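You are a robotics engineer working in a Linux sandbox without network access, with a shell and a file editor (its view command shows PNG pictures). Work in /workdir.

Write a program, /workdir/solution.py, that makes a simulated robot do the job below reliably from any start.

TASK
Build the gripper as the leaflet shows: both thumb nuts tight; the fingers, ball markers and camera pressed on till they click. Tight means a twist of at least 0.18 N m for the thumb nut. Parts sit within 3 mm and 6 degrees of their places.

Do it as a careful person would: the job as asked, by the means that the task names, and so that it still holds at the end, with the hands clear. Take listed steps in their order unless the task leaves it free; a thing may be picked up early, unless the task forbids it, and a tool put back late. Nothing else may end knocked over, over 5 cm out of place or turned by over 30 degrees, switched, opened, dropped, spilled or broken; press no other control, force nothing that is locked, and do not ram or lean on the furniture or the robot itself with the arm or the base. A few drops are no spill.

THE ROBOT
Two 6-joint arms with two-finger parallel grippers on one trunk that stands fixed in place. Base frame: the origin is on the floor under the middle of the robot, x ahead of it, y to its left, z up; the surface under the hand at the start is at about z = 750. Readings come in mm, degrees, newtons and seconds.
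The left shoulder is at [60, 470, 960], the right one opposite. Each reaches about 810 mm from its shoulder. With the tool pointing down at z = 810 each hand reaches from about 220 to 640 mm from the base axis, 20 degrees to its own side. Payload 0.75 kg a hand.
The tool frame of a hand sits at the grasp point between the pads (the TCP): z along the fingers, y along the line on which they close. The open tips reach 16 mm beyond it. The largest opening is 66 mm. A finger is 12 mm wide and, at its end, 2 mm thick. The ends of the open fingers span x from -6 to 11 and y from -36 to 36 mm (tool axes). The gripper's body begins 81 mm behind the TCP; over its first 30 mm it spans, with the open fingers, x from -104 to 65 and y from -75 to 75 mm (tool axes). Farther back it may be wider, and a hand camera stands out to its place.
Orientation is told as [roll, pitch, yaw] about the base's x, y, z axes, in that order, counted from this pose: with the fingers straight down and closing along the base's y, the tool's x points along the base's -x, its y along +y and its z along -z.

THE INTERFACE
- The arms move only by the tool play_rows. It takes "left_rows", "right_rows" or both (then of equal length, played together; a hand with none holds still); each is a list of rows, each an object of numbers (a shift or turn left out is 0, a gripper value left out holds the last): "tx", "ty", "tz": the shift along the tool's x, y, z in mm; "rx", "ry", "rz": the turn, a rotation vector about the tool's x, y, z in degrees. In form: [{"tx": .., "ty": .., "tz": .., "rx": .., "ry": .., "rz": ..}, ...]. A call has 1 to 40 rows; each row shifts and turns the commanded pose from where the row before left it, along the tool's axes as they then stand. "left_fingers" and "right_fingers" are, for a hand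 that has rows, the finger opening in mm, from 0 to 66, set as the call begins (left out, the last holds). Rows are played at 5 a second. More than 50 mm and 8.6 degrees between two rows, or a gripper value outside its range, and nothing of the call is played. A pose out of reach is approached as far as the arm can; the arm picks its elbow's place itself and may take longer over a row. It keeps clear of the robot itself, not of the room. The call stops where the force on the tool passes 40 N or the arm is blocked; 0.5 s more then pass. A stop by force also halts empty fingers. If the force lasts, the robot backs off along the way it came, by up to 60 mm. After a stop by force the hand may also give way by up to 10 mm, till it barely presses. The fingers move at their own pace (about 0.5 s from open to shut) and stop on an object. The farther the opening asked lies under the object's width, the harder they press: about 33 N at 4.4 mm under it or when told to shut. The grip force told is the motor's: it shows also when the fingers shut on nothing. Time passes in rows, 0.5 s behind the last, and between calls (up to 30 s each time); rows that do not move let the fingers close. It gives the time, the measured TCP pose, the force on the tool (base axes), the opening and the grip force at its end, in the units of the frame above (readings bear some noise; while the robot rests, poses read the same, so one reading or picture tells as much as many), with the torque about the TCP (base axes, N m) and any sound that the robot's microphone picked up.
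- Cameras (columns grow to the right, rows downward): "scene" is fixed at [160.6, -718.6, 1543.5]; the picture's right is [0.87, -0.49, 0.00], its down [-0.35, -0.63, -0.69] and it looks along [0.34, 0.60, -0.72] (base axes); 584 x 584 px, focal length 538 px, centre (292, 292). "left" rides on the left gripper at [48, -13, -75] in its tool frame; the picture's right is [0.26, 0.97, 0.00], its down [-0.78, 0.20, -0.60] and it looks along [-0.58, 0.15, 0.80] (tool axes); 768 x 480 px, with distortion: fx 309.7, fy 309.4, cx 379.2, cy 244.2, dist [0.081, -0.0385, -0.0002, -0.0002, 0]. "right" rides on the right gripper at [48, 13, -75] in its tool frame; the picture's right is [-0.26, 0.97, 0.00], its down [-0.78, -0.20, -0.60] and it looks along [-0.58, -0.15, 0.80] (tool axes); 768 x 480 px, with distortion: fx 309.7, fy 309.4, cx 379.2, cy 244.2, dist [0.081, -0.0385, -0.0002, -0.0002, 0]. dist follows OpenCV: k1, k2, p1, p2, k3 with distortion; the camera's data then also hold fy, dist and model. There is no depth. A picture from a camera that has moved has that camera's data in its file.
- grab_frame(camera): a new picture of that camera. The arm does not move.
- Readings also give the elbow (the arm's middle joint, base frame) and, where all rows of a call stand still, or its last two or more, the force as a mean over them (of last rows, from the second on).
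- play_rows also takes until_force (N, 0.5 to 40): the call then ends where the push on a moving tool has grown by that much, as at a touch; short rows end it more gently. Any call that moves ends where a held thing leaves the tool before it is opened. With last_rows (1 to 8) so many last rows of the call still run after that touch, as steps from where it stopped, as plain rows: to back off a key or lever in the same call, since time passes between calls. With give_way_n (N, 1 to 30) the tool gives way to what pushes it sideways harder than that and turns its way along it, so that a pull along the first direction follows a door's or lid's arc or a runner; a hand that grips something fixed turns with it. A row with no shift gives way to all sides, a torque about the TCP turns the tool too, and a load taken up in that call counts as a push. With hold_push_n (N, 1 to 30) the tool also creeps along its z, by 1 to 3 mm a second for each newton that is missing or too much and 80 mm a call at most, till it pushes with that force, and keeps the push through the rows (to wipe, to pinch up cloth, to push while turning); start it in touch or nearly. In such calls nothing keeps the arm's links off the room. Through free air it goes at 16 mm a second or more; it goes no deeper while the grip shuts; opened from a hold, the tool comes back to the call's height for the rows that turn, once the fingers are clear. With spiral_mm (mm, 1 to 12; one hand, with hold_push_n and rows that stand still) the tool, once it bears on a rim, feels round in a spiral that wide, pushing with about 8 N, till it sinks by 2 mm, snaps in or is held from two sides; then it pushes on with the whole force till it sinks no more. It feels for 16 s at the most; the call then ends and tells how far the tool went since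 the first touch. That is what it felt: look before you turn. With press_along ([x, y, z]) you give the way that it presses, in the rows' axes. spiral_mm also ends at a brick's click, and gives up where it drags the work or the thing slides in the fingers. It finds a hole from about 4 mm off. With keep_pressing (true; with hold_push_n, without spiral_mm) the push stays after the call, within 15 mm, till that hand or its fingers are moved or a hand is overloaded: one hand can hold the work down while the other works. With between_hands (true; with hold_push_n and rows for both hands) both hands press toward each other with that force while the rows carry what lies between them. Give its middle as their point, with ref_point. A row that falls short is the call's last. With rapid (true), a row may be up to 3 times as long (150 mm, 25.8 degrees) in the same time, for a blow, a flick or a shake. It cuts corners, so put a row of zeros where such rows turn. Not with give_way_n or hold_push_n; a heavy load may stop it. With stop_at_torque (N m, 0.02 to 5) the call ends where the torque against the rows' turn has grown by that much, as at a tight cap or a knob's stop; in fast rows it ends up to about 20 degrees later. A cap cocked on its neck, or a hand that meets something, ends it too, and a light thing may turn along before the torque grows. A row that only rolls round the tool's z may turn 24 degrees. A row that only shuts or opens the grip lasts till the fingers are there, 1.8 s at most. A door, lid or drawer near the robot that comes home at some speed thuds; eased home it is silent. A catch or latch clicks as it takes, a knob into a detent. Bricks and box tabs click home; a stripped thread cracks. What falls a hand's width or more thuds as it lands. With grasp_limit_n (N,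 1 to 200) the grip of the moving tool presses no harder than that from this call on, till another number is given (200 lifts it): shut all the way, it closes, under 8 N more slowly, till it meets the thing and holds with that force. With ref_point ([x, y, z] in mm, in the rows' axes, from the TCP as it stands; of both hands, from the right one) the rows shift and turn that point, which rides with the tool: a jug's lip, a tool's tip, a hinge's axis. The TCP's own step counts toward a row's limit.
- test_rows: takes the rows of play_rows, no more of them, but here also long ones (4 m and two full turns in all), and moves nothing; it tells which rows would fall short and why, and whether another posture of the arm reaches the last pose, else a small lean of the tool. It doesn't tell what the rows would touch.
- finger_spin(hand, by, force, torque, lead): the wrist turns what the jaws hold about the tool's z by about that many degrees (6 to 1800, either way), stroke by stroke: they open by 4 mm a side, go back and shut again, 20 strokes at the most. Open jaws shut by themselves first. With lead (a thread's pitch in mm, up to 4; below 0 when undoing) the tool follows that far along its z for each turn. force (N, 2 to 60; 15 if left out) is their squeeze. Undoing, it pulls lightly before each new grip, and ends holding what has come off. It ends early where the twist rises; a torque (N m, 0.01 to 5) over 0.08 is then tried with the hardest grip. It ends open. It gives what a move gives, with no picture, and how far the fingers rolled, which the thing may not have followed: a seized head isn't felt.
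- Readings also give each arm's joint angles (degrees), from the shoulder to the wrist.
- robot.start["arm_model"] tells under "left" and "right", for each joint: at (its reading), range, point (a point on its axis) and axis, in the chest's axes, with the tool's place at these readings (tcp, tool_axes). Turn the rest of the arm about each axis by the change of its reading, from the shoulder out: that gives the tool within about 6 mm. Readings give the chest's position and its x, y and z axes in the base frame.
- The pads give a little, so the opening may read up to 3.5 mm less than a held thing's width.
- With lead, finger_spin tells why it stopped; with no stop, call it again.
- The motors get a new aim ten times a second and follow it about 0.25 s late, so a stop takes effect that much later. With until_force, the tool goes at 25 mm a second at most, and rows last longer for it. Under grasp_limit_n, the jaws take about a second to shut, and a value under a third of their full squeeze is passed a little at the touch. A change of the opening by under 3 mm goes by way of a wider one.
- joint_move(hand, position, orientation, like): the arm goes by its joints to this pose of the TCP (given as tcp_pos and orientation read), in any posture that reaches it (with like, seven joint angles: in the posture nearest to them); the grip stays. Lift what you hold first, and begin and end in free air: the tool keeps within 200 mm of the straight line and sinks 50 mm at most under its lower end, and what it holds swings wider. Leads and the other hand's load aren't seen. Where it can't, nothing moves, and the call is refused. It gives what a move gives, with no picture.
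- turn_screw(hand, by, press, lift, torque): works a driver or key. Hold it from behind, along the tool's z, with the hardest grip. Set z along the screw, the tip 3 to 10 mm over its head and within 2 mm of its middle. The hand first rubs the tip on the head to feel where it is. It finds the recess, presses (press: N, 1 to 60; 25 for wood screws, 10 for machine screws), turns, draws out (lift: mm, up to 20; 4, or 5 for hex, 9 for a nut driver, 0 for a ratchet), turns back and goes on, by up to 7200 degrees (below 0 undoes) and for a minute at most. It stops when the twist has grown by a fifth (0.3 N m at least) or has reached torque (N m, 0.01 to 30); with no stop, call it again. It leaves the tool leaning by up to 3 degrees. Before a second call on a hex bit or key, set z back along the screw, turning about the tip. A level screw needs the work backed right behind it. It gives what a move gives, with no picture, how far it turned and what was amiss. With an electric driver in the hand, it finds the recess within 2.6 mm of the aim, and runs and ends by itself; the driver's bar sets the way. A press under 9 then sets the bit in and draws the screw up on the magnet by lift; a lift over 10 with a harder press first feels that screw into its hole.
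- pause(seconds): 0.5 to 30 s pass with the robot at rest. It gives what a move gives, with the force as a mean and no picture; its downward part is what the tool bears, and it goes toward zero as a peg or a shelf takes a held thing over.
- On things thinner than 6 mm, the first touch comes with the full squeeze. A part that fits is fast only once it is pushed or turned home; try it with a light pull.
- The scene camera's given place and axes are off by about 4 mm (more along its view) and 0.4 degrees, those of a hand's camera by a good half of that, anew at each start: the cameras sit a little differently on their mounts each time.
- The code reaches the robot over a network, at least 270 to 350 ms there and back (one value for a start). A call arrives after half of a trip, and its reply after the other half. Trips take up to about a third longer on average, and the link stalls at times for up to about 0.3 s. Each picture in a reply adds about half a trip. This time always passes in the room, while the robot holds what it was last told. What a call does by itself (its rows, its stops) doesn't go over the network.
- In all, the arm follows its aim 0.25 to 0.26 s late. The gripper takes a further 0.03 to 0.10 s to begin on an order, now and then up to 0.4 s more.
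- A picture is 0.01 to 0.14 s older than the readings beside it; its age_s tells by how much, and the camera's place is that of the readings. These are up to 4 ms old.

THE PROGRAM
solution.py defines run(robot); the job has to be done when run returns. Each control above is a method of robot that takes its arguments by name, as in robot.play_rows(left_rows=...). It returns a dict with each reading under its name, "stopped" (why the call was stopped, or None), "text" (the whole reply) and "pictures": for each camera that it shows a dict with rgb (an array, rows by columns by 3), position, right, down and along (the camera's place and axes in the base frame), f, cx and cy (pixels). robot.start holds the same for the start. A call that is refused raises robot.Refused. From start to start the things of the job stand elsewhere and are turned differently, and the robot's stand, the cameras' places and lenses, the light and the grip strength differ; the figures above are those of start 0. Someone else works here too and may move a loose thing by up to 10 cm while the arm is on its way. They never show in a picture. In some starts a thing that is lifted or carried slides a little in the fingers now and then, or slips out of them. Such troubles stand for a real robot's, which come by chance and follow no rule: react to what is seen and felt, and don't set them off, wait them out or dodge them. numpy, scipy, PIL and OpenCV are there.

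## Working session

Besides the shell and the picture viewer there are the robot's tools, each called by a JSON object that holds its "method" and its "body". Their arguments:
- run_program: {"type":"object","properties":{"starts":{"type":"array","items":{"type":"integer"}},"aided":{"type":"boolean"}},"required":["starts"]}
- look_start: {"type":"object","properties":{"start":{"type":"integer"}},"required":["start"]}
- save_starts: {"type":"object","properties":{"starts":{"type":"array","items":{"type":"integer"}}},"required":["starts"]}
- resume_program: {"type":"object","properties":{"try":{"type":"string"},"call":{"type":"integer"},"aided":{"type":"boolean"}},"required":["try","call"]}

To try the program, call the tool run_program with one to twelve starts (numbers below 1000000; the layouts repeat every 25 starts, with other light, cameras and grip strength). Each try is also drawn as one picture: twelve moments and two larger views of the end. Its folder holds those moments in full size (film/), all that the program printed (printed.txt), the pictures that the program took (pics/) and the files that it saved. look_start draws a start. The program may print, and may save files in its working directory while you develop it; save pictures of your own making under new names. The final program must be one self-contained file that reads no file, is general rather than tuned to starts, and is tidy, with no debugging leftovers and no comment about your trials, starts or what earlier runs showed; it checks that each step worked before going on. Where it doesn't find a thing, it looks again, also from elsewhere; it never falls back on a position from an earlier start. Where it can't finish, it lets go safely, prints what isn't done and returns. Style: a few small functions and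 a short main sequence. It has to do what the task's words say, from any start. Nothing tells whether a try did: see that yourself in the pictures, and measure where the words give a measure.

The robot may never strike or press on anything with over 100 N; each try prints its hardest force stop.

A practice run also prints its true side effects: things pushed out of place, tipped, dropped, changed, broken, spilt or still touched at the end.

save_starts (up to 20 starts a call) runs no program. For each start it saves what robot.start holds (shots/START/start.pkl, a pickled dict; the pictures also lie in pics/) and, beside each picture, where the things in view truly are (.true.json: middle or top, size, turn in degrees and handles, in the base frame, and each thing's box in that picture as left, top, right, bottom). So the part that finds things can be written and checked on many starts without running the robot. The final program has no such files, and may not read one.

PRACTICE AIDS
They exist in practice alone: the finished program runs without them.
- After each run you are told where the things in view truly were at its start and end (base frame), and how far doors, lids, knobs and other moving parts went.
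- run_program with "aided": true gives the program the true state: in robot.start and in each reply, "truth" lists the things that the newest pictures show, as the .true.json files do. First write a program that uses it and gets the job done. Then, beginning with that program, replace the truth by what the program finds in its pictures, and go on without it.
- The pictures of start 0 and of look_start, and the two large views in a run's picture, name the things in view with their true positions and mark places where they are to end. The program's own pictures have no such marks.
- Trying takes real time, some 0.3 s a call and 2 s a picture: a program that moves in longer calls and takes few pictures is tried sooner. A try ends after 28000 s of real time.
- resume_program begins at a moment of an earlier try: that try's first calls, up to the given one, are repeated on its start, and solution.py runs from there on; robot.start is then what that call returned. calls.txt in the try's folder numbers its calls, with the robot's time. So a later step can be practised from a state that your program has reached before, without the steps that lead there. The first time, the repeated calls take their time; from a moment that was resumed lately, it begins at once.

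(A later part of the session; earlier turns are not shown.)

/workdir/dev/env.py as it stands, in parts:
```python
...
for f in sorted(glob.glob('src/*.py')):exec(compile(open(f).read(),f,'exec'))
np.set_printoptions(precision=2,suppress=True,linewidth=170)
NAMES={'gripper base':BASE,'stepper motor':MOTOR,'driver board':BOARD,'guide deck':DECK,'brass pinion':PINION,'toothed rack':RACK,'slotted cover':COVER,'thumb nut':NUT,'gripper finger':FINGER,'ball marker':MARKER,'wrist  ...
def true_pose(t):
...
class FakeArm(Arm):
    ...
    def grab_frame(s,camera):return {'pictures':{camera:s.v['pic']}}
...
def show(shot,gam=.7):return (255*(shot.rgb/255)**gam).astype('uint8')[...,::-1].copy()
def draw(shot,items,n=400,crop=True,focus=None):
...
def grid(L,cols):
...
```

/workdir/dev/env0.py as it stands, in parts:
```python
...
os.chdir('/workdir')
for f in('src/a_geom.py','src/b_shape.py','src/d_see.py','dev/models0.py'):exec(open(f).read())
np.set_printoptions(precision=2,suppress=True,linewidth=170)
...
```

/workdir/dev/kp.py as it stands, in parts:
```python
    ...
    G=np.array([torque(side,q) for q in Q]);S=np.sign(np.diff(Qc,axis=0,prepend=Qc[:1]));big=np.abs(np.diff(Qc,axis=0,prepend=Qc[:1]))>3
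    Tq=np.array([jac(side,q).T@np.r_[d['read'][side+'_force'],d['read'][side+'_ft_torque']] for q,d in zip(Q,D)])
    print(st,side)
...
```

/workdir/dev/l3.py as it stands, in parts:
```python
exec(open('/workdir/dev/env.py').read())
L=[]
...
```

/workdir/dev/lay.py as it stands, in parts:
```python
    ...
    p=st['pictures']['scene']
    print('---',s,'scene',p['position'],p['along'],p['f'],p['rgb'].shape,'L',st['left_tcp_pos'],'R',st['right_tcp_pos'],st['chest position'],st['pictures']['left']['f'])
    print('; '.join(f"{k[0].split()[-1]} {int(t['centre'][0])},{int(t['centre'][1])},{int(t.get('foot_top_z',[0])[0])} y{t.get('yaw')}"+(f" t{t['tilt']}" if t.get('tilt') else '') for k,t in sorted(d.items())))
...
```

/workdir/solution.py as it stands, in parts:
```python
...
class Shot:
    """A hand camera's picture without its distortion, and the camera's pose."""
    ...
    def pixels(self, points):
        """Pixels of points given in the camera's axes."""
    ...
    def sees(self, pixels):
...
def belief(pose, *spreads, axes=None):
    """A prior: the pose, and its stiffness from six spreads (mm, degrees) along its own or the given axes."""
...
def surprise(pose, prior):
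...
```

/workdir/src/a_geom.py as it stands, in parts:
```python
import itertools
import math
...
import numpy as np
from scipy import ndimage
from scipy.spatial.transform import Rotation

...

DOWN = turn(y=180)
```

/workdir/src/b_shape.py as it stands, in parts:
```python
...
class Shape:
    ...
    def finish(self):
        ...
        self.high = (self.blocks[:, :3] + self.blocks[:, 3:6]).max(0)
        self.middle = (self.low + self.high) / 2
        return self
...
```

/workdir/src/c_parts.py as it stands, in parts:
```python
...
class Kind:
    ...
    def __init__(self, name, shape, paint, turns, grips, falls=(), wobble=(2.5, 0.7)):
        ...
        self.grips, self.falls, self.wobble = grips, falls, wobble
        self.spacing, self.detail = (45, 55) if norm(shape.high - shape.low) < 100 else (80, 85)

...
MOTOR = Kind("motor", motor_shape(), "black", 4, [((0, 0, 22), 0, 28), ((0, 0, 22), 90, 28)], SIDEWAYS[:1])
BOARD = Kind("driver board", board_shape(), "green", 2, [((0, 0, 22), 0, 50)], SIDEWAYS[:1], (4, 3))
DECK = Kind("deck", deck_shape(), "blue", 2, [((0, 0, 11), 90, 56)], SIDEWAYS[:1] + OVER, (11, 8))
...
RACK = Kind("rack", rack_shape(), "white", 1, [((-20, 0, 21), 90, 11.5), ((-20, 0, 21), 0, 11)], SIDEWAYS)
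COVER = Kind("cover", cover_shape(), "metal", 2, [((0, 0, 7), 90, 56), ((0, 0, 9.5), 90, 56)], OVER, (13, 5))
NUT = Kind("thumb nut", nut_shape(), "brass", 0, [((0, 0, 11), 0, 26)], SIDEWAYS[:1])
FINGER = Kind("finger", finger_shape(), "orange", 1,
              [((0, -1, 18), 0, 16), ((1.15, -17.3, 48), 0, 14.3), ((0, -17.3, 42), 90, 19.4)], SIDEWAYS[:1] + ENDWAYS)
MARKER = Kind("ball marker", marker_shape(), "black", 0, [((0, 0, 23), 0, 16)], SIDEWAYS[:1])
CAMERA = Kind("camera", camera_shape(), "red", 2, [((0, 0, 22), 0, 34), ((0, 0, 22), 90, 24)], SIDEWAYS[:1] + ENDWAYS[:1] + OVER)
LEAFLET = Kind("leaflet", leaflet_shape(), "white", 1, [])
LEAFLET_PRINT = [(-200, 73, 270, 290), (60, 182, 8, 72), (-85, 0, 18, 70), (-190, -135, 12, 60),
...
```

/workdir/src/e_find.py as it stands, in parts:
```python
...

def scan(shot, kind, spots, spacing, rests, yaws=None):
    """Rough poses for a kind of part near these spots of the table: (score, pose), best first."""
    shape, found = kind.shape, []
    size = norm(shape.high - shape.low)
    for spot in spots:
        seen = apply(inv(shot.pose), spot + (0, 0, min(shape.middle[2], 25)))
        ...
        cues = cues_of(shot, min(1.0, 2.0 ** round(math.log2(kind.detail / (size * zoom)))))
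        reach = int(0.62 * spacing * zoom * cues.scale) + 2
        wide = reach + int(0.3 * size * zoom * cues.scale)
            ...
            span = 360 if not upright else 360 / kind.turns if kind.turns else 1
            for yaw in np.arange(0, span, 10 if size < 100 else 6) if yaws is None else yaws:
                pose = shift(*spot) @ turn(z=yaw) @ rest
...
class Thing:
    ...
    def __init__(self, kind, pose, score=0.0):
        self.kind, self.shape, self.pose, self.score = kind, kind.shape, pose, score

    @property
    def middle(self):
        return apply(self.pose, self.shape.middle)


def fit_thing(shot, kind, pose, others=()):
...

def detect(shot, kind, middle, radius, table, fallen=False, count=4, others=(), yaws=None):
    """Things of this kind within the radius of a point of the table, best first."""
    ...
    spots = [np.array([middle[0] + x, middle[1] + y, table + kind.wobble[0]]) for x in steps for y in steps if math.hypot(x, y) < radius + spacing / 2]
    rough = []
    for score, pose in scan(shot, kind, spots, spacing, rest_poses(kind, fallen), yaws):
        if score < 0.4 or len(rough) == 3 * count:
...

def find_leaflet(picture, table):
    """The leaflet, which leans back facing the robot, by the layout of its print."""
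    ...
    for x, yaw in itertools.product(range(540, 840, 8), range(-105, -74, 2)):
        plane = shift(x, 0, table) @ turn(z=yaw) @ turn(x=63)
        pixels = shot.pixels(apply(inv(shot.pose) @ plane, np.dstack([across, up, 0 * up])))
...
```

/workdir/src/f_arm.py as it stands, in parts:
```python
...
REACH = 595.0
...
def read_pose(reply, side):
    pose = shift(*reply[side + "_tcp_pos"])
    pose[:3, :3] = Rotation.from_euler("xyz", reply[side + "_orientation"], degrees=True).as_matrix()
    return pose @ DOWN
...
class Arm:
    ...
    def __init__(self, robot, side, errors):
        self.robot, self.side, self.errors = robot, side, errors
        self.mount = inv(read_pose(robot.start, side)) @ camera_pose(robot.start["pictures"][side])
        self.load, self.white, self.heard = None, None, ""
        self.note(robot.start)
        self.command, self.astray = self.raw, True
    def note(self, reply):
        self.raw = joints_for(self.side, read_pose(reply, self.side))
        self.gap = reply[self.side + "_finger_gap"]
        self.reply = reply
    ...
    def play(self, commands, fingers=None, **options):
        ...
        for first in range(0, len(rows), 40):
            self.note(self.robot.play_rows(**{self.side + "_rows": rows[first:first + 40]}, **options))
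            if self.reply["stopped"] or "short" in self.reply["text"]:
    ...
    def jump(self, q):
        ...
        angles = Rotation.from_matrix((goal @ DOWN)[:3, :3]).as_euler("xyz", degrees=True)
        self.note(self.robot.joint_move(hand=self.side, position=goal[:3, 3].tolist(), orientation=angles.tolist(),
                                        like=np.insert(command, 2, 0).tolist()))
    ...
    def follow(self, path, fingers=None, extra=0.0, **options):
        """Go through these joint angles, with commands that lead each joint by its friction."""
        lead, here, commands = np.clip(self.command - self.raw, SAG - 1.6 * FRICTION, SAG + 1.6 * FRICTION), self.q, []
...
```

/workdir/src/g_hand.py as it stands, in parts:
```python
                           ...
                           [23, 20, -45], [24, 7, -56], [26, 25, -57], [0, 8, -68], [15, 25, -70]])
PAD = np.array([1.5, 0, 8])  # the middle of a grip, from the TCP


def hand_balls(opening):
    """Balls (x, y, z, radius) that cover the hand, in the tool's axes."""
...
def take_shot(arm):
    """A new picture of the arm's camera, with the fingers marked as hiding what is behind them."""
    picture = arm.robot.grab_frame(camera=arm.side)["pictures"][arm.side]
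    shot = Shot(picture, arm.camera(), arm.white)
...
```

View /workdir/tmp/a.png

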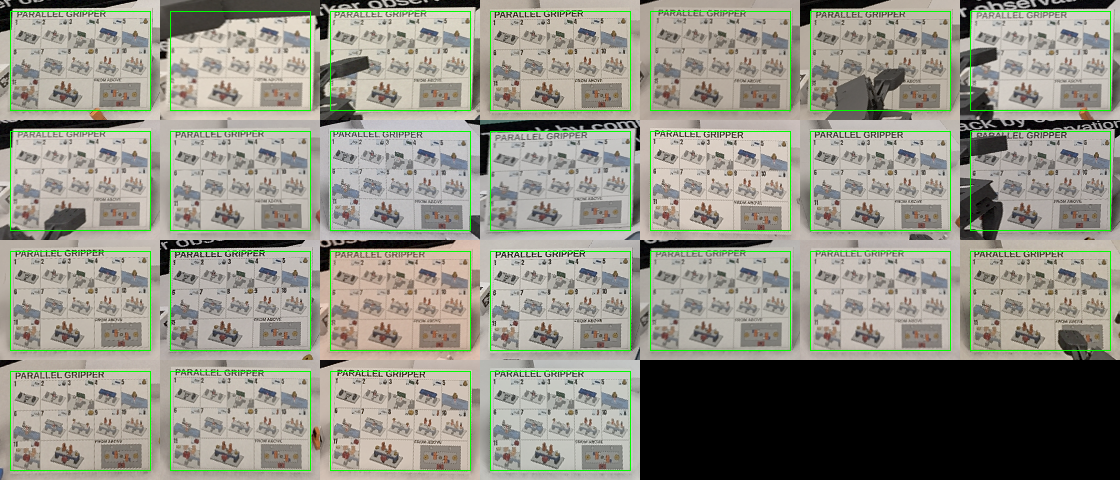

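View /workdir/tmp/o_rack.png

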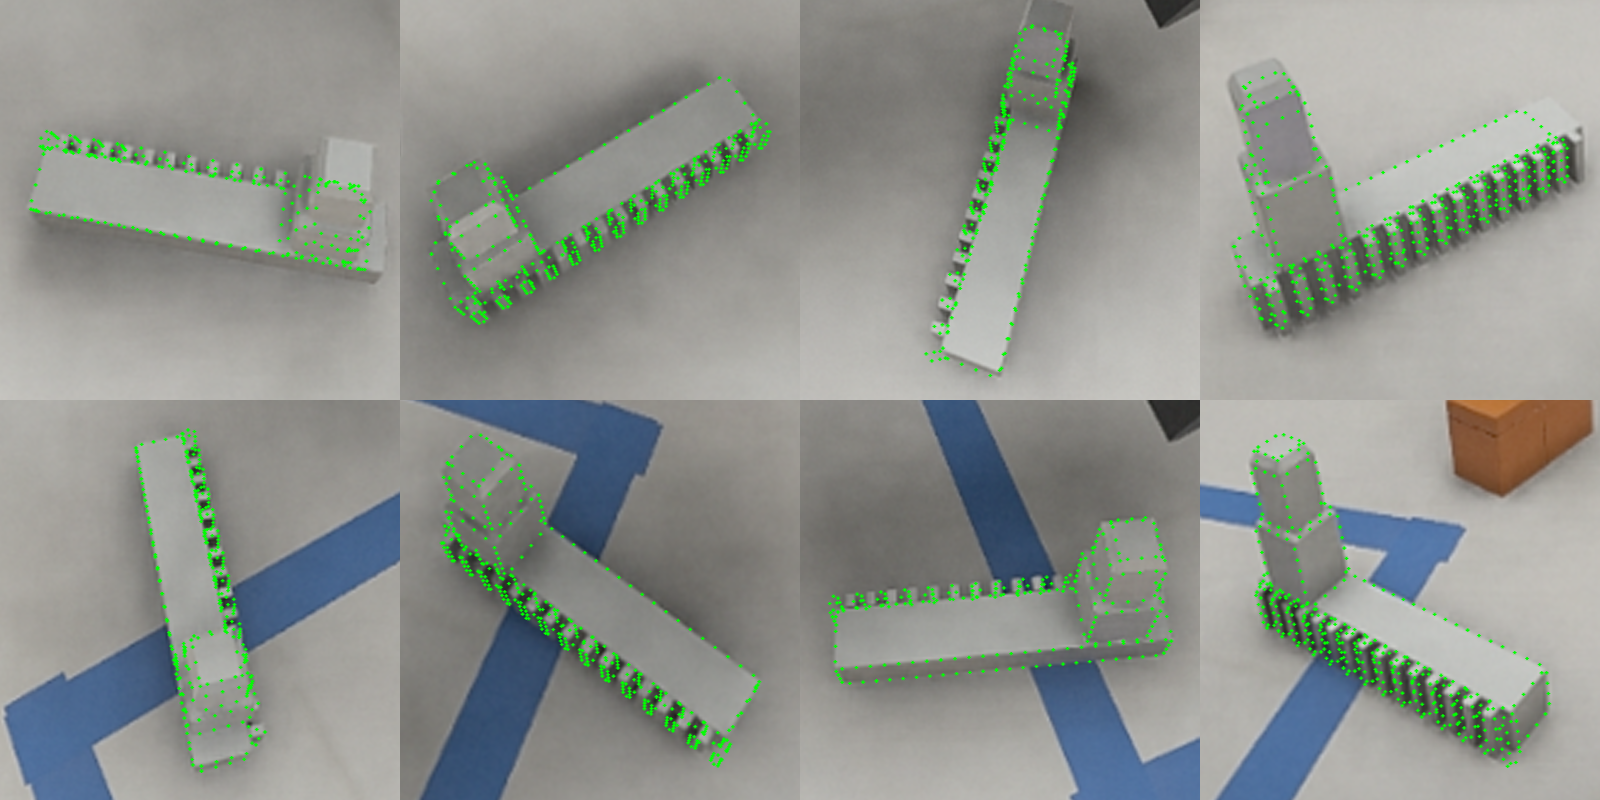

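```bash
cd /workdir; cat > src/h_plan.py <<'E'

# ---------------------------------------------------------------- planning


def clearance(balls, things):
    """The least gap between balls (x, y, z, radius) and things."""
    least = 40.0
    for thing in things:
        shape, local = thing.shape, apply(inv(thing.pose), balls[:, :3])
        near = (np.abs(local - shape.middle) - (shape.high - shape.middle)).max(1) - balls[:, 3] < least
        if near.any():
            off, is_round = np.abs(local[near, None] - shape.blocks[:, :3]), shape.blocks[:, 6] > 0
            off[:, is_round, 0] = np.hypot(off[:, is_round, 0], off[:, is_round, 1])
            out = off - shape.blocks[:, 3:6]
            out[:, is_round, 1] = -100
            gaps = np.linalg.norm(out.clip(0), axis=2) + out.max(2).clip(None, 0)
            least = min(least, (gaps.min(1) - balls[near, 3]).min())
    return least


def placed(pose, balls):
    return np.c_[apply(pose, balls[:, :3]), balls[:, 3]]


def balls_of(thing):
    edges = thing.shape.edges[::len(thing.shape.edges) // 80 + 1]
    return placed(thing.pose, np.r_[edges[:, [0, 1, 2, 12]], np.pad(corners_of(thing.shape), ((0, 0), (0, 1)))])


def lowest(balls):
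    return (balls[:, 2] - balls[:, 3]).min()


def crowding(gap, wanted):
    return np.inf if gap < 0 else 6 * max(0, 1 - gap / wanted) ** 2


def tilt_of(tool):
    return acos(-tool[2, 2])


def alike(kind):
    """The turns after which a part looks the same."""
    count = kind.turns or 24
    return [turn(z=360 * k / count) for k in range(count)]


def cheapest(options, more):
    """The least (cost, option), where `more` gives each option's further cost, which is slow to reckon."""
    best = np.inf, None
    for cost, option in sorted(options, key=lambda item: item[0]):
        if cost >= best[0]:
            break
        best = min(best, (cost + more(option), option), key=lambda item: item[0])
    return best


class Grasp:
    """A way to hold a part: `tool` is the tool's pose in the part's axes."""

    def __init__(self, point, way, width, pitch, back, cost):
        self.tool = shift(*point) @ turn(z=way - 90) @ DOWN @ turn(y=pitch) @ shift(*-PAD) @ shift(z=-back)
        self.width, self.pitch, self.cost = width, pitch, cost + 0.4 * back
        self.opening, self.release = min(66, width + 20), min(66, width + 8)


@functools.cache
def grasps_of(kind):
    grasps = []
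    for (rank, (point, way, width)), half, pitch, back in itertools.product(
            enumerate(kind.grips), (0, 180) if kind.turns == 1 else (0,), range(-150, 151, 10), (0, 2.5, 5, 7)):
        grasp = Grasp(point, way + half, width, pitch, back, 0.5 * rank)
        tips = apply(grasp.tool, [(1.5, side * (width / 2 - 1.5), 14.7) for side in (-1, 1)])
        if kind.shape.inside(tips).all() and clearance(placed(grasp.tool, hand_balls(width)), [Thing(kind, np.eye(4))]) > -1:
            grasps.append(grasp)
    return grasps


def room_cost(side, tool, opening, things, floor):
    """The cost of the things and the table that crowd the hand at this pose and on its way there."""
    balls = hand_balls(opening) + np.outer(16 - hand_balls(opening)[:, 2], (0, 0, 0, 0.05))
    cost = crowding(lowest(placed(tool, balls)) - floor, 2.5) + strain(side, tool @ shift(z=-APPROACH)) / 3
    if cost == np.inf:
        return cost
    return cost + crowding(min(clearance(placed(tool @ shift(z=-back), balls), things) for back in (0, 20, 45)), 9)


def pick_pose(side, thing, grasp, things):
    """The cheapest (cost, tool pose) to take a thing with this grasp. Closing jaws may turn the thing a little into line."""
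    kind, options = thing.kind, []
    slants = [(0, 0)] if not kind.turns and thing.upright else itertools.product(kind.yields[0], kind.yields[1])
    for (yaw, roll), same in itertools.product(slants, alike(kind)):
        tool = thing.pose @ same @ grasp.tool
        if tool[2, 2] < -0.2:
            pad, across = apply(tool, PAD), np.cross(tool[:3, 1], (0, 0, 1))
            tool = shift(*pad) @ turn(z=yaw) @ turn(*roll * across) @ shift(*-pad) @ tool
            cost = (yaw / 10) ** 2 + (roll / 5) ** 2 + (tilt_of(tool) / 35) ** 2 + (tool[2, 1] / 0.25) ** 2
            options.append((cost + strain(side, tool) + 8 * sum(max(np.divide(gap_between(tool, old), (12, 20))) < 1 for old in thing.missed), tool))
    floor = max(TABLE, min(lowest(balls_of(thing)), TABLE + 4))
    return cheapest(options, lambda tool: room_cost(side, tool, grasp.opening, things, floor)
                    + crowding(clearance(placed(tool, hand_balls(grasp.opening)), [thing]), 2.5))


def put_pose(side, grasp, poses, things, lean):
    """The cheapest (cost, pose) of these (cost, pose) for a held part. `lean` is the hand's tilt that costs one."""
    options = [(cost + strain(side, pose @ grasp.tool) + (grasp.pitch / lean) ** 2, pose) for cost, pose in poses]
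    return cheapest(options, lambda pose: room_cost(side, pose @ grasp.tool, grasp.release, things, TABLE))


class Carry:
    """A plan to take a thing and to put it down at `goal`."""

    def __init__(self, side, thing, grasp):
        self.side, self.thing, self.grasp = side, thing, grasp
        self.cost, self.tool, self.goal = np.inf, None, None


def plan_carry(thing, goals, things, lean, most=90):
    """The cheapest way for either arm to bring a thing to one of the goals, a list of (cost, pose)."""
    def rest_of(plan):
        cost, plan.tool = pick_pose(plan.side, thing, plan.grasp, things)
        if cost < np.inf:
            more, plan.goal = put_pose(plan.side, plan.grasp, goals, things, lean)
            cost += more - (plan.grasp.pitch / lean) ** 2
        return cost

    sides = [side for side in SIDES if norm(thing.middle - shoulder(side)) < 830]
    cost, plan = cheapest([(grasp.cost + (grasp.pitch / lean) ** 2, Carry(side, thing, grasp))
                           for side in sides for grasp in grasps_of(thing.kind) if abs(grasp.pitch) <= most], rest_of)
    if plan:
        plan.cost = cost
    return plan


def raised(side, tool, height):
    """The pose that much higher, drawn in where the arm would not reach it."""
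    tool = shift(z=max(0, height)) @ tool
    wrist = wrist_of(side, tool)
    spare = math.sqrt(max(0, REACH ** 2 - wrist[2] ** 2)) / norm(wrist[:2])
    return shift(*wrist[:2] * min(0, spare - 1)) @ tool if height > 0 else tool


def route(arm, goal, things):
    """Joint angles that lead up, over the things and down to the goal."""
    balls = hand_balls(arm.gap) if arm.load is None else np.r_[hand_balls(arm.gap), balls_of(arm.load)]
    start, routes = arm.pose, []
    near = norm((goal - start)[:2, 3]) < 70 and gap_between(start, goal)[1] < 30
    for height in (0,) * near + (95, 130, 165, 210):
        up, over = (raised(arm.side, tool, TABLE + height - lowest(placed(tool, balls))) for tool in (start, goal))
        first, last = joints_for(arm.side, up), joints_for(arm.side, over)
        count = int(max(gap_between(up, over)[0] / 28, np.abs(last - first).max() / 5.5)) + 2
        middle = [first + (last - first) * (1 - math.cos(math.pi * (k + 1) / count)) / 2 for k in range(count)]
        swept = [placed(tool_at(arm.side, q), balls) for q in middle]
        gap = min(min(clearance(points, things), lowest(points) - TABLE - height + 40) for points in swept)
        routes.append((gap, arm.line(up, 25) + middle + arm.line(goal, 16, over)))
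        if gap > (22 if height else 4):
            break
    return max(routes, key=lambda item: item[0])[1]
E
cat > src/i_bench.py <<'E'

# ---------------------------------------------------------------- the bench


class Trouble(Exception):
    """A step did not work."""


class Bench:
    """What the program knows of the table: the base, the parts built onto it and those that lie about."""

    def __init__(self, robot):
        self.robot, self.gauge = robot, Gauge()
        self.arms = {side: Arm(robot, side, self.gauge.errors[self.gauge.share(side)]) for side in SIDES}
        self.leaflet, self.loose, self.built = find_leaflet(robot.start["pictures"]["scene"]), [], {}

    def assembly(self):
        base = self.gauge.base
        return [] if base is None else [Thing(BASE, base)] + [Thing(step.kind, base @ place) for step, place in self.built.items()]

    def things(self, without=None):
        """All that the hand must keep clear of."""
        fixed = [] if without is not None and without.kind is BASE else self.assembly()
        return [self.leaflet, *fixed, *(thing for thing in self.loose if thing is not without)]

    def members(self):
        return [(BASE.shape, np.eye(4))] + [(step.kind.shape, place) for step, place in self.built.items()]


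def park_pose(side):
    return shift(250, SIDES[side] * 560, 1080) @ DOWN


def go(bench, arm, goal, opening=None):
    """Bring the tool to a pose in free air, with the other arm out of the way."""
    for other in bench.arms.values():
        if other is not arm and gap_between(other.pose, park_pose(other.side))[0] > 40:
            travel(bench, other, park_pose(other.side))
    travel(bench, arm, goal, opening)


def travel(bench, arm, goal, opening=None):
    for _ in range(3):
        if arm.astray:
            arm.jump(joints_for(arm.side, raised(arm.side, arm.pose, 8)))
        if arm.follow(route(arm, goal, bench.things(arm.load)), opening) and gap_between(arm.pose, goal)[0] < 25:
            return
        log("travel stopped", arm.reply["text"][:300], twist(inv(goal) @ arm.pose))  #LOG
        arm.astray = True
        if arm.load is not None and arm.gap < 2:
            break
    raise Trouble(f"the {arm.side} arm was stopped on its way")


def look(bench, arm, target, distance, ray=(0, 0, -1)):
    """A shot of the target from about this distance and direction, or None if the arm can't get there."""
    def fits(tool):
        balls = placed(tool, hand_balls(66))
        return lowest(balls) > TABLE + (85 if distance > 190 else 70) and clearance(balls, bench.things()) > 30

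    tool = view_pose(arm, np.array(target, float), distance, ray, fits)
    if tool is not None:
        go(bench, arm, tool, 66)
        return take_shot(arm)


def nearer_arm(bench, point):
    return bench.arms["left" if point[1] > 0 else "right"]


def slanted(azimuth, slope):
    """A ray that looks down and, by this slope, toward this azimuth."""
    return apply(turn(z=azimuth), (slope, 0, -1))


def held(arm):
    """The arm's load, as something that hides what is behind it."""
    return [] if arm.load is None else [(arm.load.shape, arm.pose @ arm.load.pose)]


def measure_base(bench, arm, shot, slack=(1.2, 0.6)):
    """Fit the assembly in a shot and learn from it. Gives the base's pose as this camera sees it, or None."""
    gauge, members, spread = bench.gauge, bench.members(), bench.gauge.spread.copy()
    for more, tries, spans in ((slack, 1, (8, 4, 2)), (slack, 4, (12, 6, 3, 2)), ((8, 4), 14, (16, 9, 4, 2))):
        gauge.loosen(*more)
        prior = gauge.prior(arm)
        pose, match, stiffness = best_fit(shot, members, prior, held(arm), tries, spans)
        log("  base", arm.side, round(match, 2), twist(inv(gauge.base) @ pose), round(surprise(pose, prior), 1))  #LOG
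        keep(shot, "base", [(s, pose @ p) for s, p in members] + held(arm))  #LOG
        if match > (0.62 if tries == 1 else 0.52) and surprise(pose, prior) < 40:
            return gauge.learn(arm, pose, stiffness)
    gauge.spread = spread


def find_base(bench):
    """Look over the middle of the table till the base is seen."""
    last = (450, 20) if bench.gauge.base is None else bench.gauge.base[:2, 3]
    for offset, side in itertools.product([(0, 0), (40, 130), (40, -130), (-100, 0), (0, 280), (0, -280)], SIDES):
        arm, middle = bench.arms[side], np.add(last, offset)
        shot = look(bench, arm, (*middle, TABLE), 330, slanted(heading(np.subtract(middle, shoulder(side)[:2])), 0.35))
        for thing in detect(shot, BASE, spots_near(middle, 170, BASE.spacing), count=2)[:2] if shot else []:
            log("base?", round(thing.score, 2), twist(thing.pose))  #LOG
            if thing.score > 0.3 and confirm_base(bench, arm, thing.pose):
                return
    raise Trouble("the base was not found")


def confirm_base(bench, arm, pose):
    """Take a closer look at what may be the base."""
    gauge = bench.gauge
    before, spread = gauge.base, gauge.spread.copy()
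    flat = shift(*pose[:2, 3], TABLE if before is None else before[2, 3]) @ turn(z=heading(pose[:3, 0]))
    gauge.base = flat
    shot = look(bench, arm, apply(flat, (0, 0, 25)), 260, slanted(heading(flat[:3, 3] - shoulder(arm.side)), 0.5))
    for gauge.base in (flat, flat @ turn(z=180)) if shot else ():
        gauge.loosen(12, 4)
        if settle_base(bench, arm, shot):
            return True
    gauge.base, gauge.spread = before, spread
    return False


def settle_base(bench, arm, shot):
    """Like measure_base, for a shot in which the base may lie far from where it is expected."""
    gauge = bench.gauge
    pose, match, _ = best_fit(shot, bench.members(), belief(gauge.base, 14, 14, 7, 2.5, 2.5, 4), tries=25, spans=(14, 8, 4, 2))
    pose, match, stiffness = refine(shot, bench.members(), pose, gauge.prior(arm), spans=(3, 2))
    log("  settle", arm.side, round(match, 2), twist(inv(gauge.base) @ pose))  #LOG
    keep(shot, "settle", [(s, pose @ p) for s, p in bench.members()])  #LOG
    if match > 0.6:
        gauge.learn(arm, pose, stiffness)
    return match > 0.6


def calibrate(bench, arm):
    """Learn an arm's errors from views of the base from all sides."""
    good = 0
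    for azimuth in (0, 75, 150, 210, 285, 20, 110, 250, 330, 180):
        middle = apply(bench.gauge.base, (0, 0, 20))
        shot = look(bench, arm, middle, 230 if good else 280, slanted(heading(middle - shoulder(arm.side)) + azimuth, 0.7))
        if shot:
            seen = good > 1 and measure_base(bench, arm, shot, (0.1, 0.05)) is not None
            good += seen or settle_base(bench, arm, shot)
        if good == 6:
            return True
    return False


def table_cells(bench):
    """Points all over the part of the table that the arms can reach."""
    cells = [np.array([x, y, TABLE]) for y in range(-675, 676, 45) for x in range(235, 830, 45)]
    return [cell for cell in cells if min(norm(cell - shoulder(side)) for side in SIDES) < 810
            and clearance(np.array([[*cell, 0]]), [bench.leaflet]) > 10]


def in_sight(bench, shot, cell, distance):
    points = cell + np.array([(-18, -18, 0), (18, -18, 0), (-18, 18, 0), (18, 18, 0), (0, 0, 45)])
    seen = apply(inv(shot.pose), points)
    return (norm(seen[0]) < distance and (seen[:, 2] > 0.55 * norm(seen[0])).all() and shot.sees(shot.pixels(seen)).all()
            and not any(hidden(shot, cell + (0, 0, 15), thing) for thing in bench.things() if thing.shape.size > 100))


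def hidden(shot, point, thing):
    to_own = inv(thing.pose)
    return thing.shape.hides(apply(to_own, [point]), apply(to_own, shot.pose[:3, 3]))[0]


def notice(bench, shot, kinds, cells, fallen):
    """Add the parts that a shot shows near these cells to the loose ones."""
    fixed = [bench.leaflet] + bench.assembly()
    for kind in kinds:
        spots = cells if kind.spacing < 60 else distant(cells, 60)
        for thing in detect(shot, kind, spots, fallen, count=5):
            core = np.array([[*thing.middle, 0]])
            if thing.score > 0.42 and clearance(core, fixed) > 3 and not any(hidden(shot, thing.middle, other) for other in fixed[:2]):
                bench.loose.append(thing)
    bench.loose = distinct(bench.loose)


def distant(points, spacing):
    kept = []
    for point in points:
        if all(norm(point - other) > spacing for other in kept):
            kept.append(point)
    return kept


def sweep(bench, kinds, cells, distance, fallen=False, swing=0):
    """Look at these cells of the table, first ones first, and notice parts. Pauses after each look."""
    under = [Thing(BASE, bench.gauge.base)]
    cells = [cell for cell in cells if clearance(np.array([[*cell + (0, 0, 5), 0]]), under) > 0]
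    while cells:
        target = np.mean([cell for cell in cells if norm(cell - cells[0]) < 0.4 * distance], axis=0)
        arm = nearer_arm(bench, target)
        shot = look(bench, arm, target, distance, slanted(heading(target - shoulder(arm.side)) + swing, 0.45))
        shown = [norm(cell - target) < 40 or cell is cells[0] or bool(shot) and in_sight(bench, shot, cell, 1.35 * distance) for cell in cells]
        if shot:
            notice(bench, shot, kinds, list(itertools.compress(cells, shown)), fallen)
            keep(shot, "sweep", [(t.shape, t.pose) for t in bench.loose])  #LOG
        log("sweep", arm.side, target, bool(shot), sum(shown), len(cells))  #LOG
        cells = [cell for cell, done in zip(cells, shown) if not done]
        yield


def survey(bench):
    """Find the base, learn the arms' errors and look for all parts."""
    for side, arm in bench.arms.items():
        arm.jump(joints_for(side, park_pose(side)))
    again = find_leaflet(bench.robot.grab_frame(camera="scene")["pictures"]["scene"])
    bench.leaflet = max(bench.leaflet, again, key=lambda thing: thing.score)
    find_base(bench)
    for arm in bench.arms.values():
        if not calibrate(bench, arm):
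            find_base(bench)
            calibrate(bench, arm)
        log("errors", arm.errors, twist(bench.gauge.base))  #LOG
    for _ in sweep(bench, PARTS, table_cells(bench), 300):
        pass
E
cat > src/j_moves.py <<'E'

# ---------------------------------------------------------------- fine moves


def miss(arm, goal, points):
    """How far these points (tool axes) lie beside where the goal would have them, at the most."""
    return np.linalg.norm((apply(arm.pose, points) - apply(goal, points))[:, :2], axis=1).max()


def creep(arm, goal, way, points, tolerance, tries):
    """Stop exactly at a pose, with every joint ready to go on in the direction `way`.

    Joints with friction can't make small corrections, so each try backs off and comes again with a better command.
    """
    q = joints_for(arm.side, goal)
    ahead = joints_for(arm.side, shift(*6 * np.array(way)) @ goal) - q
    sense = np.where(ahead < 0, -1, 1)
    back = sense * np.maximum(np.abs(ahead), 0.45)
    bias = arm.bias if arm.sense is not None and (arm.sense == sense).all() else SAG + FRICTION * sense
    for k in range(tries):
        end = q - arm.errors[:6] + bias
        start = end - back - 2 * FRICTION * sense
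        if not arm.play([start, start] + [end - back * part for part in (0.6, 0.25, 0)]):
            return False
        error = q - arm.q
        bias = bias + error * (0.7 if k else 1)
        arm.bias, arm.sense = bias, sense
        log("   creep", round(miss(arm, goal, points), 2), twist(inv(goal) @ arm.pose))  #LOG
        if miss(arm, goal, points) < tolerance * (1 + 0.2 * k) and abs(arm.pose[2, 3] - goal[2, 3]) < 2.5:
            return True
    return False


def advance(arm, goal, step=4.0, top_ups=1):
    """Go on along a straight line from where `creep` has stopped."""
    q, command, path = arm.q, arm.command, arm.line(goal, step)
    moved = arm.play([command + joints - q for joints in path])
    for _ in range(top_ups):
        left = path[-1] - arm.q
        if moved and gap_between(arm.pose, goal)[0] > 0.9:
            moved = arm.play([arm.command + (left * (left * (path[-1] - q) > 0)).clip(-1, 1)] * 2)
    return moved


def retreat(arm, opening, distance=APPROACH):
    """Open the jaws and draw the hand back along its fingers."""
    arm.set_fingers(opening)
    arm.load = None
    arm.slide(arm.pose @ shift(z=-distance), 9)


# ---------------------------------------------------------------- taking and putting down


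def refit(bench, arm, thing):
    """Look whether a thing is still where it was, and mend its pose. Else look for it nearby and give False."""
    shot = take_shot(arm)
    if thing.kind is BASE:
        pose = measure_base(bench, arm, shot)
        if pose is None:
            find_base(bench)
        else:
            thing.pose = pose
        return pose is not None
    others = [(other.shape, other.pose) for other in bench.things(thing)[1:] if other.score > 0.6 and norm(other.middle - thing.middle) < 120]
    fits = [fit_thing(shot, thing.kind, thing.pose, others)]
    if fits[0].score < 0.7:
        fits += detect(shot, thing.kind, spots_near(thing.middle, 25, 25), fallen=True, count=2)[:1]
    best = max(fits, key=lambda fit: fit.score)
    log("  refit", thing.kind.name, [round(fit.score, 2) for fit in fits], twist(inv(thing.pose) @ best.pose))  #LOG
    keep(shot, "refit", [(best.shape, best.pose)])  #LOG
    if best.score < 0.5:
        bench.loose.remove(thing)
        bench.lost_at = thing.middle
        return False
    distance, angle = gap_between(thing.pose, best.pose)
    thing.pose, thing.score = best.pose, best.score
    return distance < 9 and angle < 12


def measure_load(arm, shot, grasp, first=False):
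    """Mend the pose of the part in the hand from a shot. False if it is not seen there."""
    load, pad = arm.load, arm.pose @ shift(*PAD)
    members, fits = [(load.shape, shift(*-PAD) @ load.pose)], []
    for spread, tries in (((2, 1, 1.5, 1.2, 3, 1.5) if first else (0.7, 0.4, 0.7, 0.6, 1.2, 0.6), 2), ((5, 1, 5, 2, 12, 3), 14)):
        fits.append(best_fit(shot, members, belief(pad, *spread), tries=tries, spans=(12, 7, 4, 2)))
        if fits[0][1] > 0.6:
            break
    pose, match, _ = max(fits, key=lambda fit: fit[1] + 0.06 * (fit is fits[0]))
    log("  load", load.kind.name, [round(fit[1], 2) for fit in fits], twist(inv(pad) @ pose), "gap", arm.gap)  #LOG
    keep(shot, "load", [(load.shape, pose @ members[0][1])])  #LOG
    if match > 0.35:
        load.pose = inv(arm.pose) @ pose @ members[0][1]
    return match > 0.35 and holds(arm, grasp)


def holds(arm, grasp):
    return -5 < arm.gap - grasp.width < 2.5


def pick(bench, plan):
    """Take the plan's thing and lift it. False if it has to be planned anew."""
    arm, thing, grasp = bench.arms[plan.side], plan.thing, plan.grasp
    hold = inv(thing.pose) @ plan.tool
    go(bench, arm, plan.tool @ shift(z=-APPROACH), grasp.opening)
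    if not refit(bench, arm, thing):
        return False
    above = min(APPROACH - 10, (apply(inv(hold), corners_of(thing.shape))[:, 2].min() - 16) * -1 + 8)
    tool = thing.pose @ hold
    arm.slide(tool @ shift(z=-above - 6), 12)
    creep(arm, tool @ shift(z=-above), tool[:3, 2], [PAD], 1.2, 3)
    if not refit(bench, arm, thing):
        arm.slide(tool @ shift(z=-APPROACH), 12)
        return False
    tool = thing.pose @ hold
    if miss(arm, tool @ shift(z=-above), [PAD]) > 1.8:
        creep(arm, tool @ shift(z=-above), tool[:3, 2], [PAD], 1.2, 2)
    advance(arm, tool, 5, 2)
    log("  at grasp", twist(inv(tool) @ arm.pose))  #LOG
    arm.set_fingers(0)
    log("  gap", arm.gap, grasp.width)  #LOG
    if not holds(arm, grasp):
        thing.missed.append(tool)
        retreat(arm, grasp.opening)
        return False
    slip = twist(inv(tool) @ arm.pose)
    arm.load = Thing(thing.kind, shift(-slip[0], 0, -slip[2]) @ inv(grasp.tool))
    bench.lost_at = thing.middle
    if thing in bench.loose:
        bench.loose.remove(thing)
    arm.slide(raised(arm.side, arm.pose, 45), 7)
    if not measure_load(arm, take_shot(arm), grasp, first=True):
        give_up_load(bench, arm)
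        return False
    return True


def give_up_load(bench, arm):
    """Put whatever may be in the jaws back where it was taken."""
    if arm.gap > 2:
        pad = apply(arm.pose, PAD)
        go(bench, arm, shift(*(bench.lost_at - pad) + (0, 0, 45)) @ arm.pose)
        arm.slide(shift(z=-42) @ arm.pose, 5)
    retreat(arm, 66)


def put_down(bench, plan):
    """Stand the held part on the table at the plan's goal."""
    arm = bench.arms[plan.side]
    load = arm.load
    go(bench, arm, shift(z=30) @ plan.goal @ inv(load.pose))
    if not measure_load(arm, take_shot(arm), plan.grasp):
        return give_up_load(bench, arm)
    tool = plan.goal @ inv(load.pose)
    arm.slide(shift(z=18) @ tool)
    creep(arm, shift(z=12) @ tool, (0, 0, -1), [PAD], 2.5, 2)
    advance(arm, shift(z=-1) @ tool, 2.5)
    thing = Thing(load.kind, arm.pose @ load.pose, 0.8)
    log("  put", twist(inv(plan.goal) @ thing.pose))  #LOG
    thing.pose = shift(*thing.pose[:2, 3], plan.goal[2, 3]) @ turn(z=heading(thing.pose[:3, 0]))
    retreat(arm, plan.grasp.opening)
    return thing


def free_spots(bench, thing):
    """Poses (cost, pose) in which a part could stand on the table, in easy reach."""
    things, spots, radius = bench.things(thing), [], thing.shape.size / 2
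    side = "left" if thing.middle[1] > 0 else "right"
    for x, y in itertools.product(range(260, 480, 35), range(0, 620, 40)):
        spot = np.array([x, SIDES[side] * y, TABLE])
        gap = clearance(np.array([[*spot, radius + 35]]), things)
        spots.append((crowding(gap + 30, 60) + (x - 260) / 60 + abs(norm((spot - shoulder(side))[:2]) - 380) / 80, spot))
    spots = sorted(spots, key=lambda item: item[0])[:3]
    return [(cost, shift(*spot) @ turn(z=yaw)) for cost, spot in spots for yaw in range(0, 360, 30)]


def bring_base_near(bench):
    """Move the base to where both arms can work on it from above."""
    for _ in range(5):
        base = Thing(BASE, bench.gauge.base)
        things, goals = bench.things(base), []
        for x, y, yaw, half in itertools.product((275, 290, 305, 320), (-60, -40, -20, 0), (45, 60, 75, 90), (0, 180)):
            pose = shift(x, y, base.pose[2, 3]) @ turn(z=yaw + half)
            far = [norm((apply(pose, (reach * k, 0, 0)) - shoulder(side))[:2]) for side, reach in (("left", 0), ("right", 75)) for k in (-1, 1)]
            cost = crowding(clearance(balls_of(Thing(BASE, pose)), things) - 5, 35) + (max(0, max(far) - 555) / 12) ** 2
            goals.append((cost + (max(0, 195 - balls_of(Thing(BASE, pose))[:, 0].min()) / 12) ** 2, pose))
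        goals = sorted(goals, key=lambda item: item[0])[:16]
        if min(norm((pose - base.pose)[:2, 3]) + 2 * gap_between(pose, base.pose)[1] for _, pose in goals) < 22:
            return
        plan = plan_carry(base, goals, things, 30, 40)
        log("base plan", plan and (plan.side, plan.grasp.pitch, plan.grasp.width, round(plan.cost, 1), twist(plan.goal)))  #LOG
        if plan is None:
            return
        if pick(bench, plan):
            moved = put_down(bench, plan)
            if moved:
                bench.gauge.base = moved.pose
        arm = bench.arms[plan.side]
        if not confirm_base(bench, arm, bench.gauge.base):
            find_base(bench)
E
python - <<'E'
import re
def sub(f,a,b,n=1):
    s=open(f).read();assert a in s,(f,a);open(f,'w').write(s.replace(a,b) if n==0 else s.replace(a,b,n))
sub('src/a_geom.py','import itertools','import functools\nimport itertools')
sub('src/a_geom.py','from scipy import ndimage\n','')
sub('src/a_geom.py','DOWN = turn(y=180)','DOWN = turn(y=180)\nTABLE = 750.0')
sub('src/b_shape.py','self.middle = (self.low + self.high) / 2','self.middle, self.size = (self.low + self.high) / 2, norm(self.high - self.low)')
sub('src/c_parts.py','''        self.spacing, self.detail = (45, 55) if norm(shape.high - shape.low) < 100 else (80, 85)''','''        self.spacing, self.detail = (45, 55) if shape.size < 100 else (80, 85)
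        self.yields = ((0, -12, 12, -24, 24), (0, -8, 8)) if shape.size < 100 else ((0,), (0, -5, 5, -10, 10))''')
sub('src/c_parts.py','LEAFLET = Kind','PARTS = (MOTOR, BOARD, DECK, PINION, RACK, COVER, NUT, FINGER, MARKER, CAMERA)\nLEAFLET = Kind')
sub('src/c_parts.py','[((0, 0, 7), 90, 56), ((0, 0, 9.5), 90, 56)]','[((0, 0, 9), 90, 56)]')
sub('src/e_find.py','def find_leaflet(picture, table):','def find_leaflet(picture):')
sub('src/e_find.py','plane = shift(x, 0, table)','plane = shift(x, 0, TABLE)')
sub('src/e_find.py','''        self.kind, self.shape, self.pose, self.score = kind, kind.shape, pose, score
''','''        self.kind, self.shape, self.pose, self.score = kind, kind.shape, pose, score
        self.missed = []  # tool poses at which a grasp has failed

    @property
    def upright(self):
        return self.pose[2, 2] > 0.9
''')
s=open('src/e_find.py').read()
a=s.index('def detect(');b=s.index('    rough = []')
s=s[:a]+'''def spots_near(middle, radius, spacing):
    steps = spacing * np.arange(-(radius // spacing) - 1, radius // spacing + 2)
    return [np.array([middle[0] + x, middle[1] + y, TABLE]) for x in steps for y in steps if math.hypot(x, y) < radius + spacing / 2]


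def detect(shot, kind, spots, fallen=False, count=4, others=()):
    """Things of this kind near these spots of the table, best first."""
'''+s[b:]
s=s.replace('scan(shot, kind, spots, spacing, rest_poses(kind, fallen), yaws)','scan(shot, kind, [spot + (0, 0, kind.wobble[0]) for spot in spots], rest_poses(kind, fallen))')
s=s.replace('def scan(shot, kind, spots, spacing, rests, yaws=None):','def scan(shot, kind, spots, rests):')
s=s.replace('''    shape, found = kind.shape, []
    size = norm(shape.high - shape.low)
''','''    shape, size, spacing, found = kind.shape, kind.shape.size, kind.spacing, []
''')
s=s.replace(' if yaws is None else yaws:',':')
s=s.replace('reach = int(0.62 * spacing * zoom * cues.scale) + 2','reach = min(int(0.62 * spacing * zoom * cues.scale) + 2, 50)')
open('src/e_find.py','w').write(s)
sub('src/f_arm.py','''self.load, self.white, self.heard = None, None, ""''','''self.load, self.white, self.heard = None, None, ""
        self.bias, self.sense = None, None  # what the last exact stop needed, and which way the joints went''')
sub('src/g_hand.py','PAD = np.array([1.5, 0, 8])  # the middle of a grip, from the TCP','PAD = np.array([1.5, 0, 8])  # the middle of a grip, from the TCP\nAPPROACH = 65.0              # how far back along its fingers the hand waits before a grip')
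sub('src/g_hand.py','def hand_balls(opening):','@functools.lru_cache(256)\ndef hand_balls(opening):')
E
cat > dev/harness.py <<'E'

import pickle, time, os
LOG=open('log.txt','w');np.set_printoptions(precision=2,suppress=True,linewidth=170)
CALLS=[0];CLOCK=[0];KEPT=[0];LAST={};TRUTH={}
NAMES={'gripper base':BASE,'stepper motor':MOTOR,'driver board':BOARD,'guide deck':DECK,'brass pinion':PINION,'toothed rack':RACK,'slotted cover':COVER,'thumb nut':NUT,'gripper finger':FINGER,'ball marker':MARKER,'wrist camera':CAMERA}
def true_pose(t):
    k=NAMES[t['name']];return shift(*t['centre'])@turn(z=t['yaw']+180*(k in(FINGER,RACK)))@shift(*-k.shape.middle*((1,0,1) if k is RACK else 1))
def log(*a):print(f'{CALLS[0]}|{CLOCK[0]:.0f}',*a,file=LOG,flush=True)
def keep(shot,tag,items):
    os.makedirs('k',exist_ok=True);KEPT[0]+=1
    names={id(k.shape):k.name for k in (*PARTS,BASE,LEAFLET)}
    f=f'k/{CALLS[0]:04d}'
    if not os.path.exists(f+'.jpg'):cv2.imwrite(f+'.jpg',LAST['pic']['rgb'][...,::-1],[1,96,cv2.IMWRITE_JPEG_SAMPLING_FACTOR,cv2.IMWRITE_JPEG_SAMPLING_FACTOR_444])
    pickle.dump(dict(pic={k:v for k,v in LAST['pic'].items() if k!='rgb'},pose=shot.pose,white=shot.white,free=np.packbits(shot.free),truth=LAST.get('truth'),items=[(names[id(s)],p) for s,p in items]),open(f'{f}_{KEPT[0]:04d}_{tag}.pkl','wb'))
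class Spy:
    def __init__(s,robot):s.r=robot;s.start=robot.start;s.Refused=robot.Refused
    def __getattr__(s,n):
        f=getattr(s.r,n)
        def g(**k):
            r=f(**k);CALLS[0]+=1;CLOCK[0]=r.get('clock',CLOCK[0])
            if n=='grab_frame':LAST['pic']=r['pictures'][k['camera']];LAST['truth']=r.get('truth')
            for t in r.get('truth') or []:TRUTH.setdefault(t['name'],[]).append(t)
            odd=[l for l in r['text'].splitlines() if not l.split(':')[0].strip().replace('left_','').replace('right_','') in ('clock','tcp_pos','orientation','force','ft_torque','finger_gap','finger_force','joint angles','elbow','chest position','chest axes')]
            if n not in('grab_frame',) and (r.get('stopped') or n not in('play_rows','joint_move') or len(odd)>VERB):log('   >',n,r.get('stopped'),' / '.join(odd)[:500])
            return r
        return g
VERB=1
KINDS={k.name:k for k in (*PARTS,BASE,LEAFLET)}
def save(bench,tag):
    th=lambda t:t and (t.kind.name,t.pose,t.score)
    pickle.dump(dict(calls=CALLS[0],gauge=bench.gauge.__dict__,leaflet=th(bench.leaflet),loose=[th(t) for t in bench.loose],built=[(STEPS.index(s),p) for s,p in bench.built.items()],
        arms={s:dict(mount=a.mount,white=a.white,command=a.command,astray=a.astray,load=th(a.load)) for s,a in bench.arms.items()}),open(f'state_{tag}.pkl','wb'))
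    log('SAVED',tag,'cpu',round(time.process_time()))
def restore(robot,path):
    d=pickle.load(open(path,'rb'));b=Bench.__new__(Bench);b.robot=robot;b.gauge=Gauge();b.gauge.__dict__.update(d['gauge']);CALLS[0]=d['calls']
    th=lambda t:t and Thing(KINDS[t[0]],t[1],t[2])
    b.leaflet=th(d['leaflet']);b.loose=[th(t) for t in d['loose']];b.built={STEPS[i]:p for i,p in d['built']};b.lost_at=None;b.arms={}
    for s,v in d['arms'].items():
        a=Arm.__new__(Arm);a.robot,a.side,a.errors=robot,s,b.gauge.errors[b.gauge.share(s)];a.heard='';a.bias=a.sense=None;a.__dict__.update(v);a.load=th(v['load']);a.note(robot.start);b.arms[s]=a
    return b
def report(bench):
    for t in sorted(bench.loose,key=lambda t:(t.kind.name,-t.score)):
        tt=[x for n,k in NAMES.items() if k is t.kind for x in TRUTH.get(n,[])]
        d=min([norm(np.array(x['centre'])-t.middle) for x in tt],default=-1)
        log('  loose',t.kind.name,round(t.score,2),t.middle.round(),round(heading(t.pose[:3,0])),'up' if t.upright else 'FALLEN','err',round(d,1))
E
cat > dev/build.py <<'E'
import glob,sys,re
src=''.join(open(f).read() for f in sorted(glob.glob('/workdir/src/*.py')))
if sys.argv[1]=='final':
    src=''.join(l for l in src.splitlines(True) if not l.rstrip().endswith('#LOG'))
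else:src+=open('/workdir/dev/harness.py').read()+open(sys.argv[1]).read()
compile(src,'solution.py','exec');open('/workdir/solution.py','w').write(src);print(len(src.splitlines()),'lines')
E
cat > tmp/m1.py <<'E'
def run(robot):
    robot=Spy(robot);b=Bench(robot);survey(b);report(b);save(b,'survey')
    bring_base_near(b);save(b,'base');log(twist(b.gauge.base),TRUTH.get('gripper base',[0])[-1])
E
python - <<'E'
s=open('/workdir/dev/env.py').read()
s=s.replace("np.set_printoptions","log=lambda *a:None\nkeep=log\nnp.set_printoptions")
s+='''
KINDS={k.name:k for k in (*PARTS,BASE,LEAFLET)}
def kept(f):
    d=pickle.load(open(f,'rb'));d['pic']['rgb']=cv2.imread(f[:f.rindex('/')+5]+'.jpg')[...,::-1].copy();sh=Shot(d['pic'],d['pose'],d['white'])
    sh.free=np.unpackbits(d['free']).astype(bool).reshape(480,768);d['items']=[(KINDS[n].shape,p) for n,p in d['items']];return sh,d
'''
open('/workdir/dev/env.py','w').write(s)
E
cat > dev/k.py <<'E'
# k.py RUN from to [tag] [size] [cols]: draw kept shots
exec(open('/workdir/dev/env.py').read())
a=sys.argv;run=glob.glob(f'runs/{a[1]}*')[0];tag=a[4] if len(a)>4 else '';n=int(a[5]) if len(a)>5 else 380;L=[]
for f in sorted(glob.glob(run+f'/k/*{tag}.pkl')):
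    c=int(os.path.basename(f)[:4])
    if int(a[2])<=c<=int(a[3]):
        sh,d=kept(f);im=draw(sh,d['items'],n) if d['items'] else cv2.resize(show(sh),(n,n));cv2.putText(im,os.path.basename(f)[:4]+os.path.basename(f)[9:-4],(4,14),0,.5,(0,0,255),1);L.append(im)
print(len(L));cv2.imwrite('tmp/a.png',grid(L[:24],int(a[6]) if len(a)>6 else min(4,len(L))))
E
cat > dev/p1.py <<'E'
exec(open('/workdir/dev/env.py').read())
for k in (*PARTS,BASE):
    t0=time.time();G=grasps_of(k);print(k.name,len(G),sorted({(g.width,g.pitch) for g in G if abs(g.pitch)%30==0}),round(time.time()-t0,2))
E
python dev/p1.py; python dev/build.py tmp/m1.py
```

```text
motor 248 [(28, -150), (28, -120), (28, -90), (28, -60), (28, -30), (28, 0), (28, 30), (28, 60), (28, 90), (28, 120), (28, 150)] 0.04
driver board 60 [(50, -150), (50, -120), (50, -90), (50, -60), (50, -30), (50, 0), (50, 30), (50, 60), (50, 90), (50, 120), (50, 150)] 0.01
deck 124 [(56, -150), (56, -120), (56, -90), (56, -60), (56, -30), (56, 0), (56, 30), (56, 60), (56, 90), (56, 120), (56, 150)] 0.02
pinion 71 [(14, -90), (14, -60), (14, -30), (14, 0), (14, 30), (14, 60), (14, 90)] 0.01
rack 376 [(11, -120), (11, -90), (11, -60), (11, -30), (11, 0), (11, 30), (11, 60), (11, 90), (11, 120), (11.5, -150), (11.5, -120), (11.5, -90), (11.5, -60), (11.5, -30), (11.5, 0), (11.5, 30), (11.5, 60), (11.5, 90), (11.5, 120), (11.5, 150)] 0.06
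cover 28 [(56, -60), (56, -30), (56, 0), (56, 30), (56, 60)] 0.01
thumb nut 110 [(26, -150), (26, -120), (26, -90), (26, -60), (26, -30), (26, 0), (26, 30), (26, 60), (26, 90), (26, 120), (26, 150)] 0.01
finger 682 [(14.3, -150), (14.3, -120), (14.3, -90), (14.3, -60), (14.3, -30), (14.3, 0), (14.3, 30), (14.3, 60), (14.3, 90), (14.3, 120), (14.3, 150), (16, -150), (16, -120), (16, -90), (16, -60), (16, -30), (16, 0), (16, 30), (16, 60), (16, 90), (16, 120), (16, 150), (19.4, -120), (19.4, -90), (19.4, -60), (19.4, -30), (19.4, 0), (19.4, 30), (19.4, 60), (19.4, 90), (19.4, 120)] 0.1
ball marker 106 [(16, -150), (16, -120), (16, -90), (16, -60), (16, -30), (16, 0), (16, 30), (16, 60), (16, 90), (16, 120), (16, 150)] 0.02
camera 248 [(24, -150), (24, -120), (24, -90), (24, -60), (24, -30), (24, 0), (24, 30), (24, 60), (24, 90), (24, 120), (24, 150), (34, -150), (34, -120), (34, -90), (34, -60), (34, -30), (34, 0), (34, 30), (34, 60), (34, 90), (34, 120), (34, 150)] 0.03
base 176 [(35.4, -60), (35.4, -30), (35.4, 0), (35.4, 30), (35.4, 60), (46.2, -30), (46.2, 0), (46.2, 30)] 0.19
1600 lines
```

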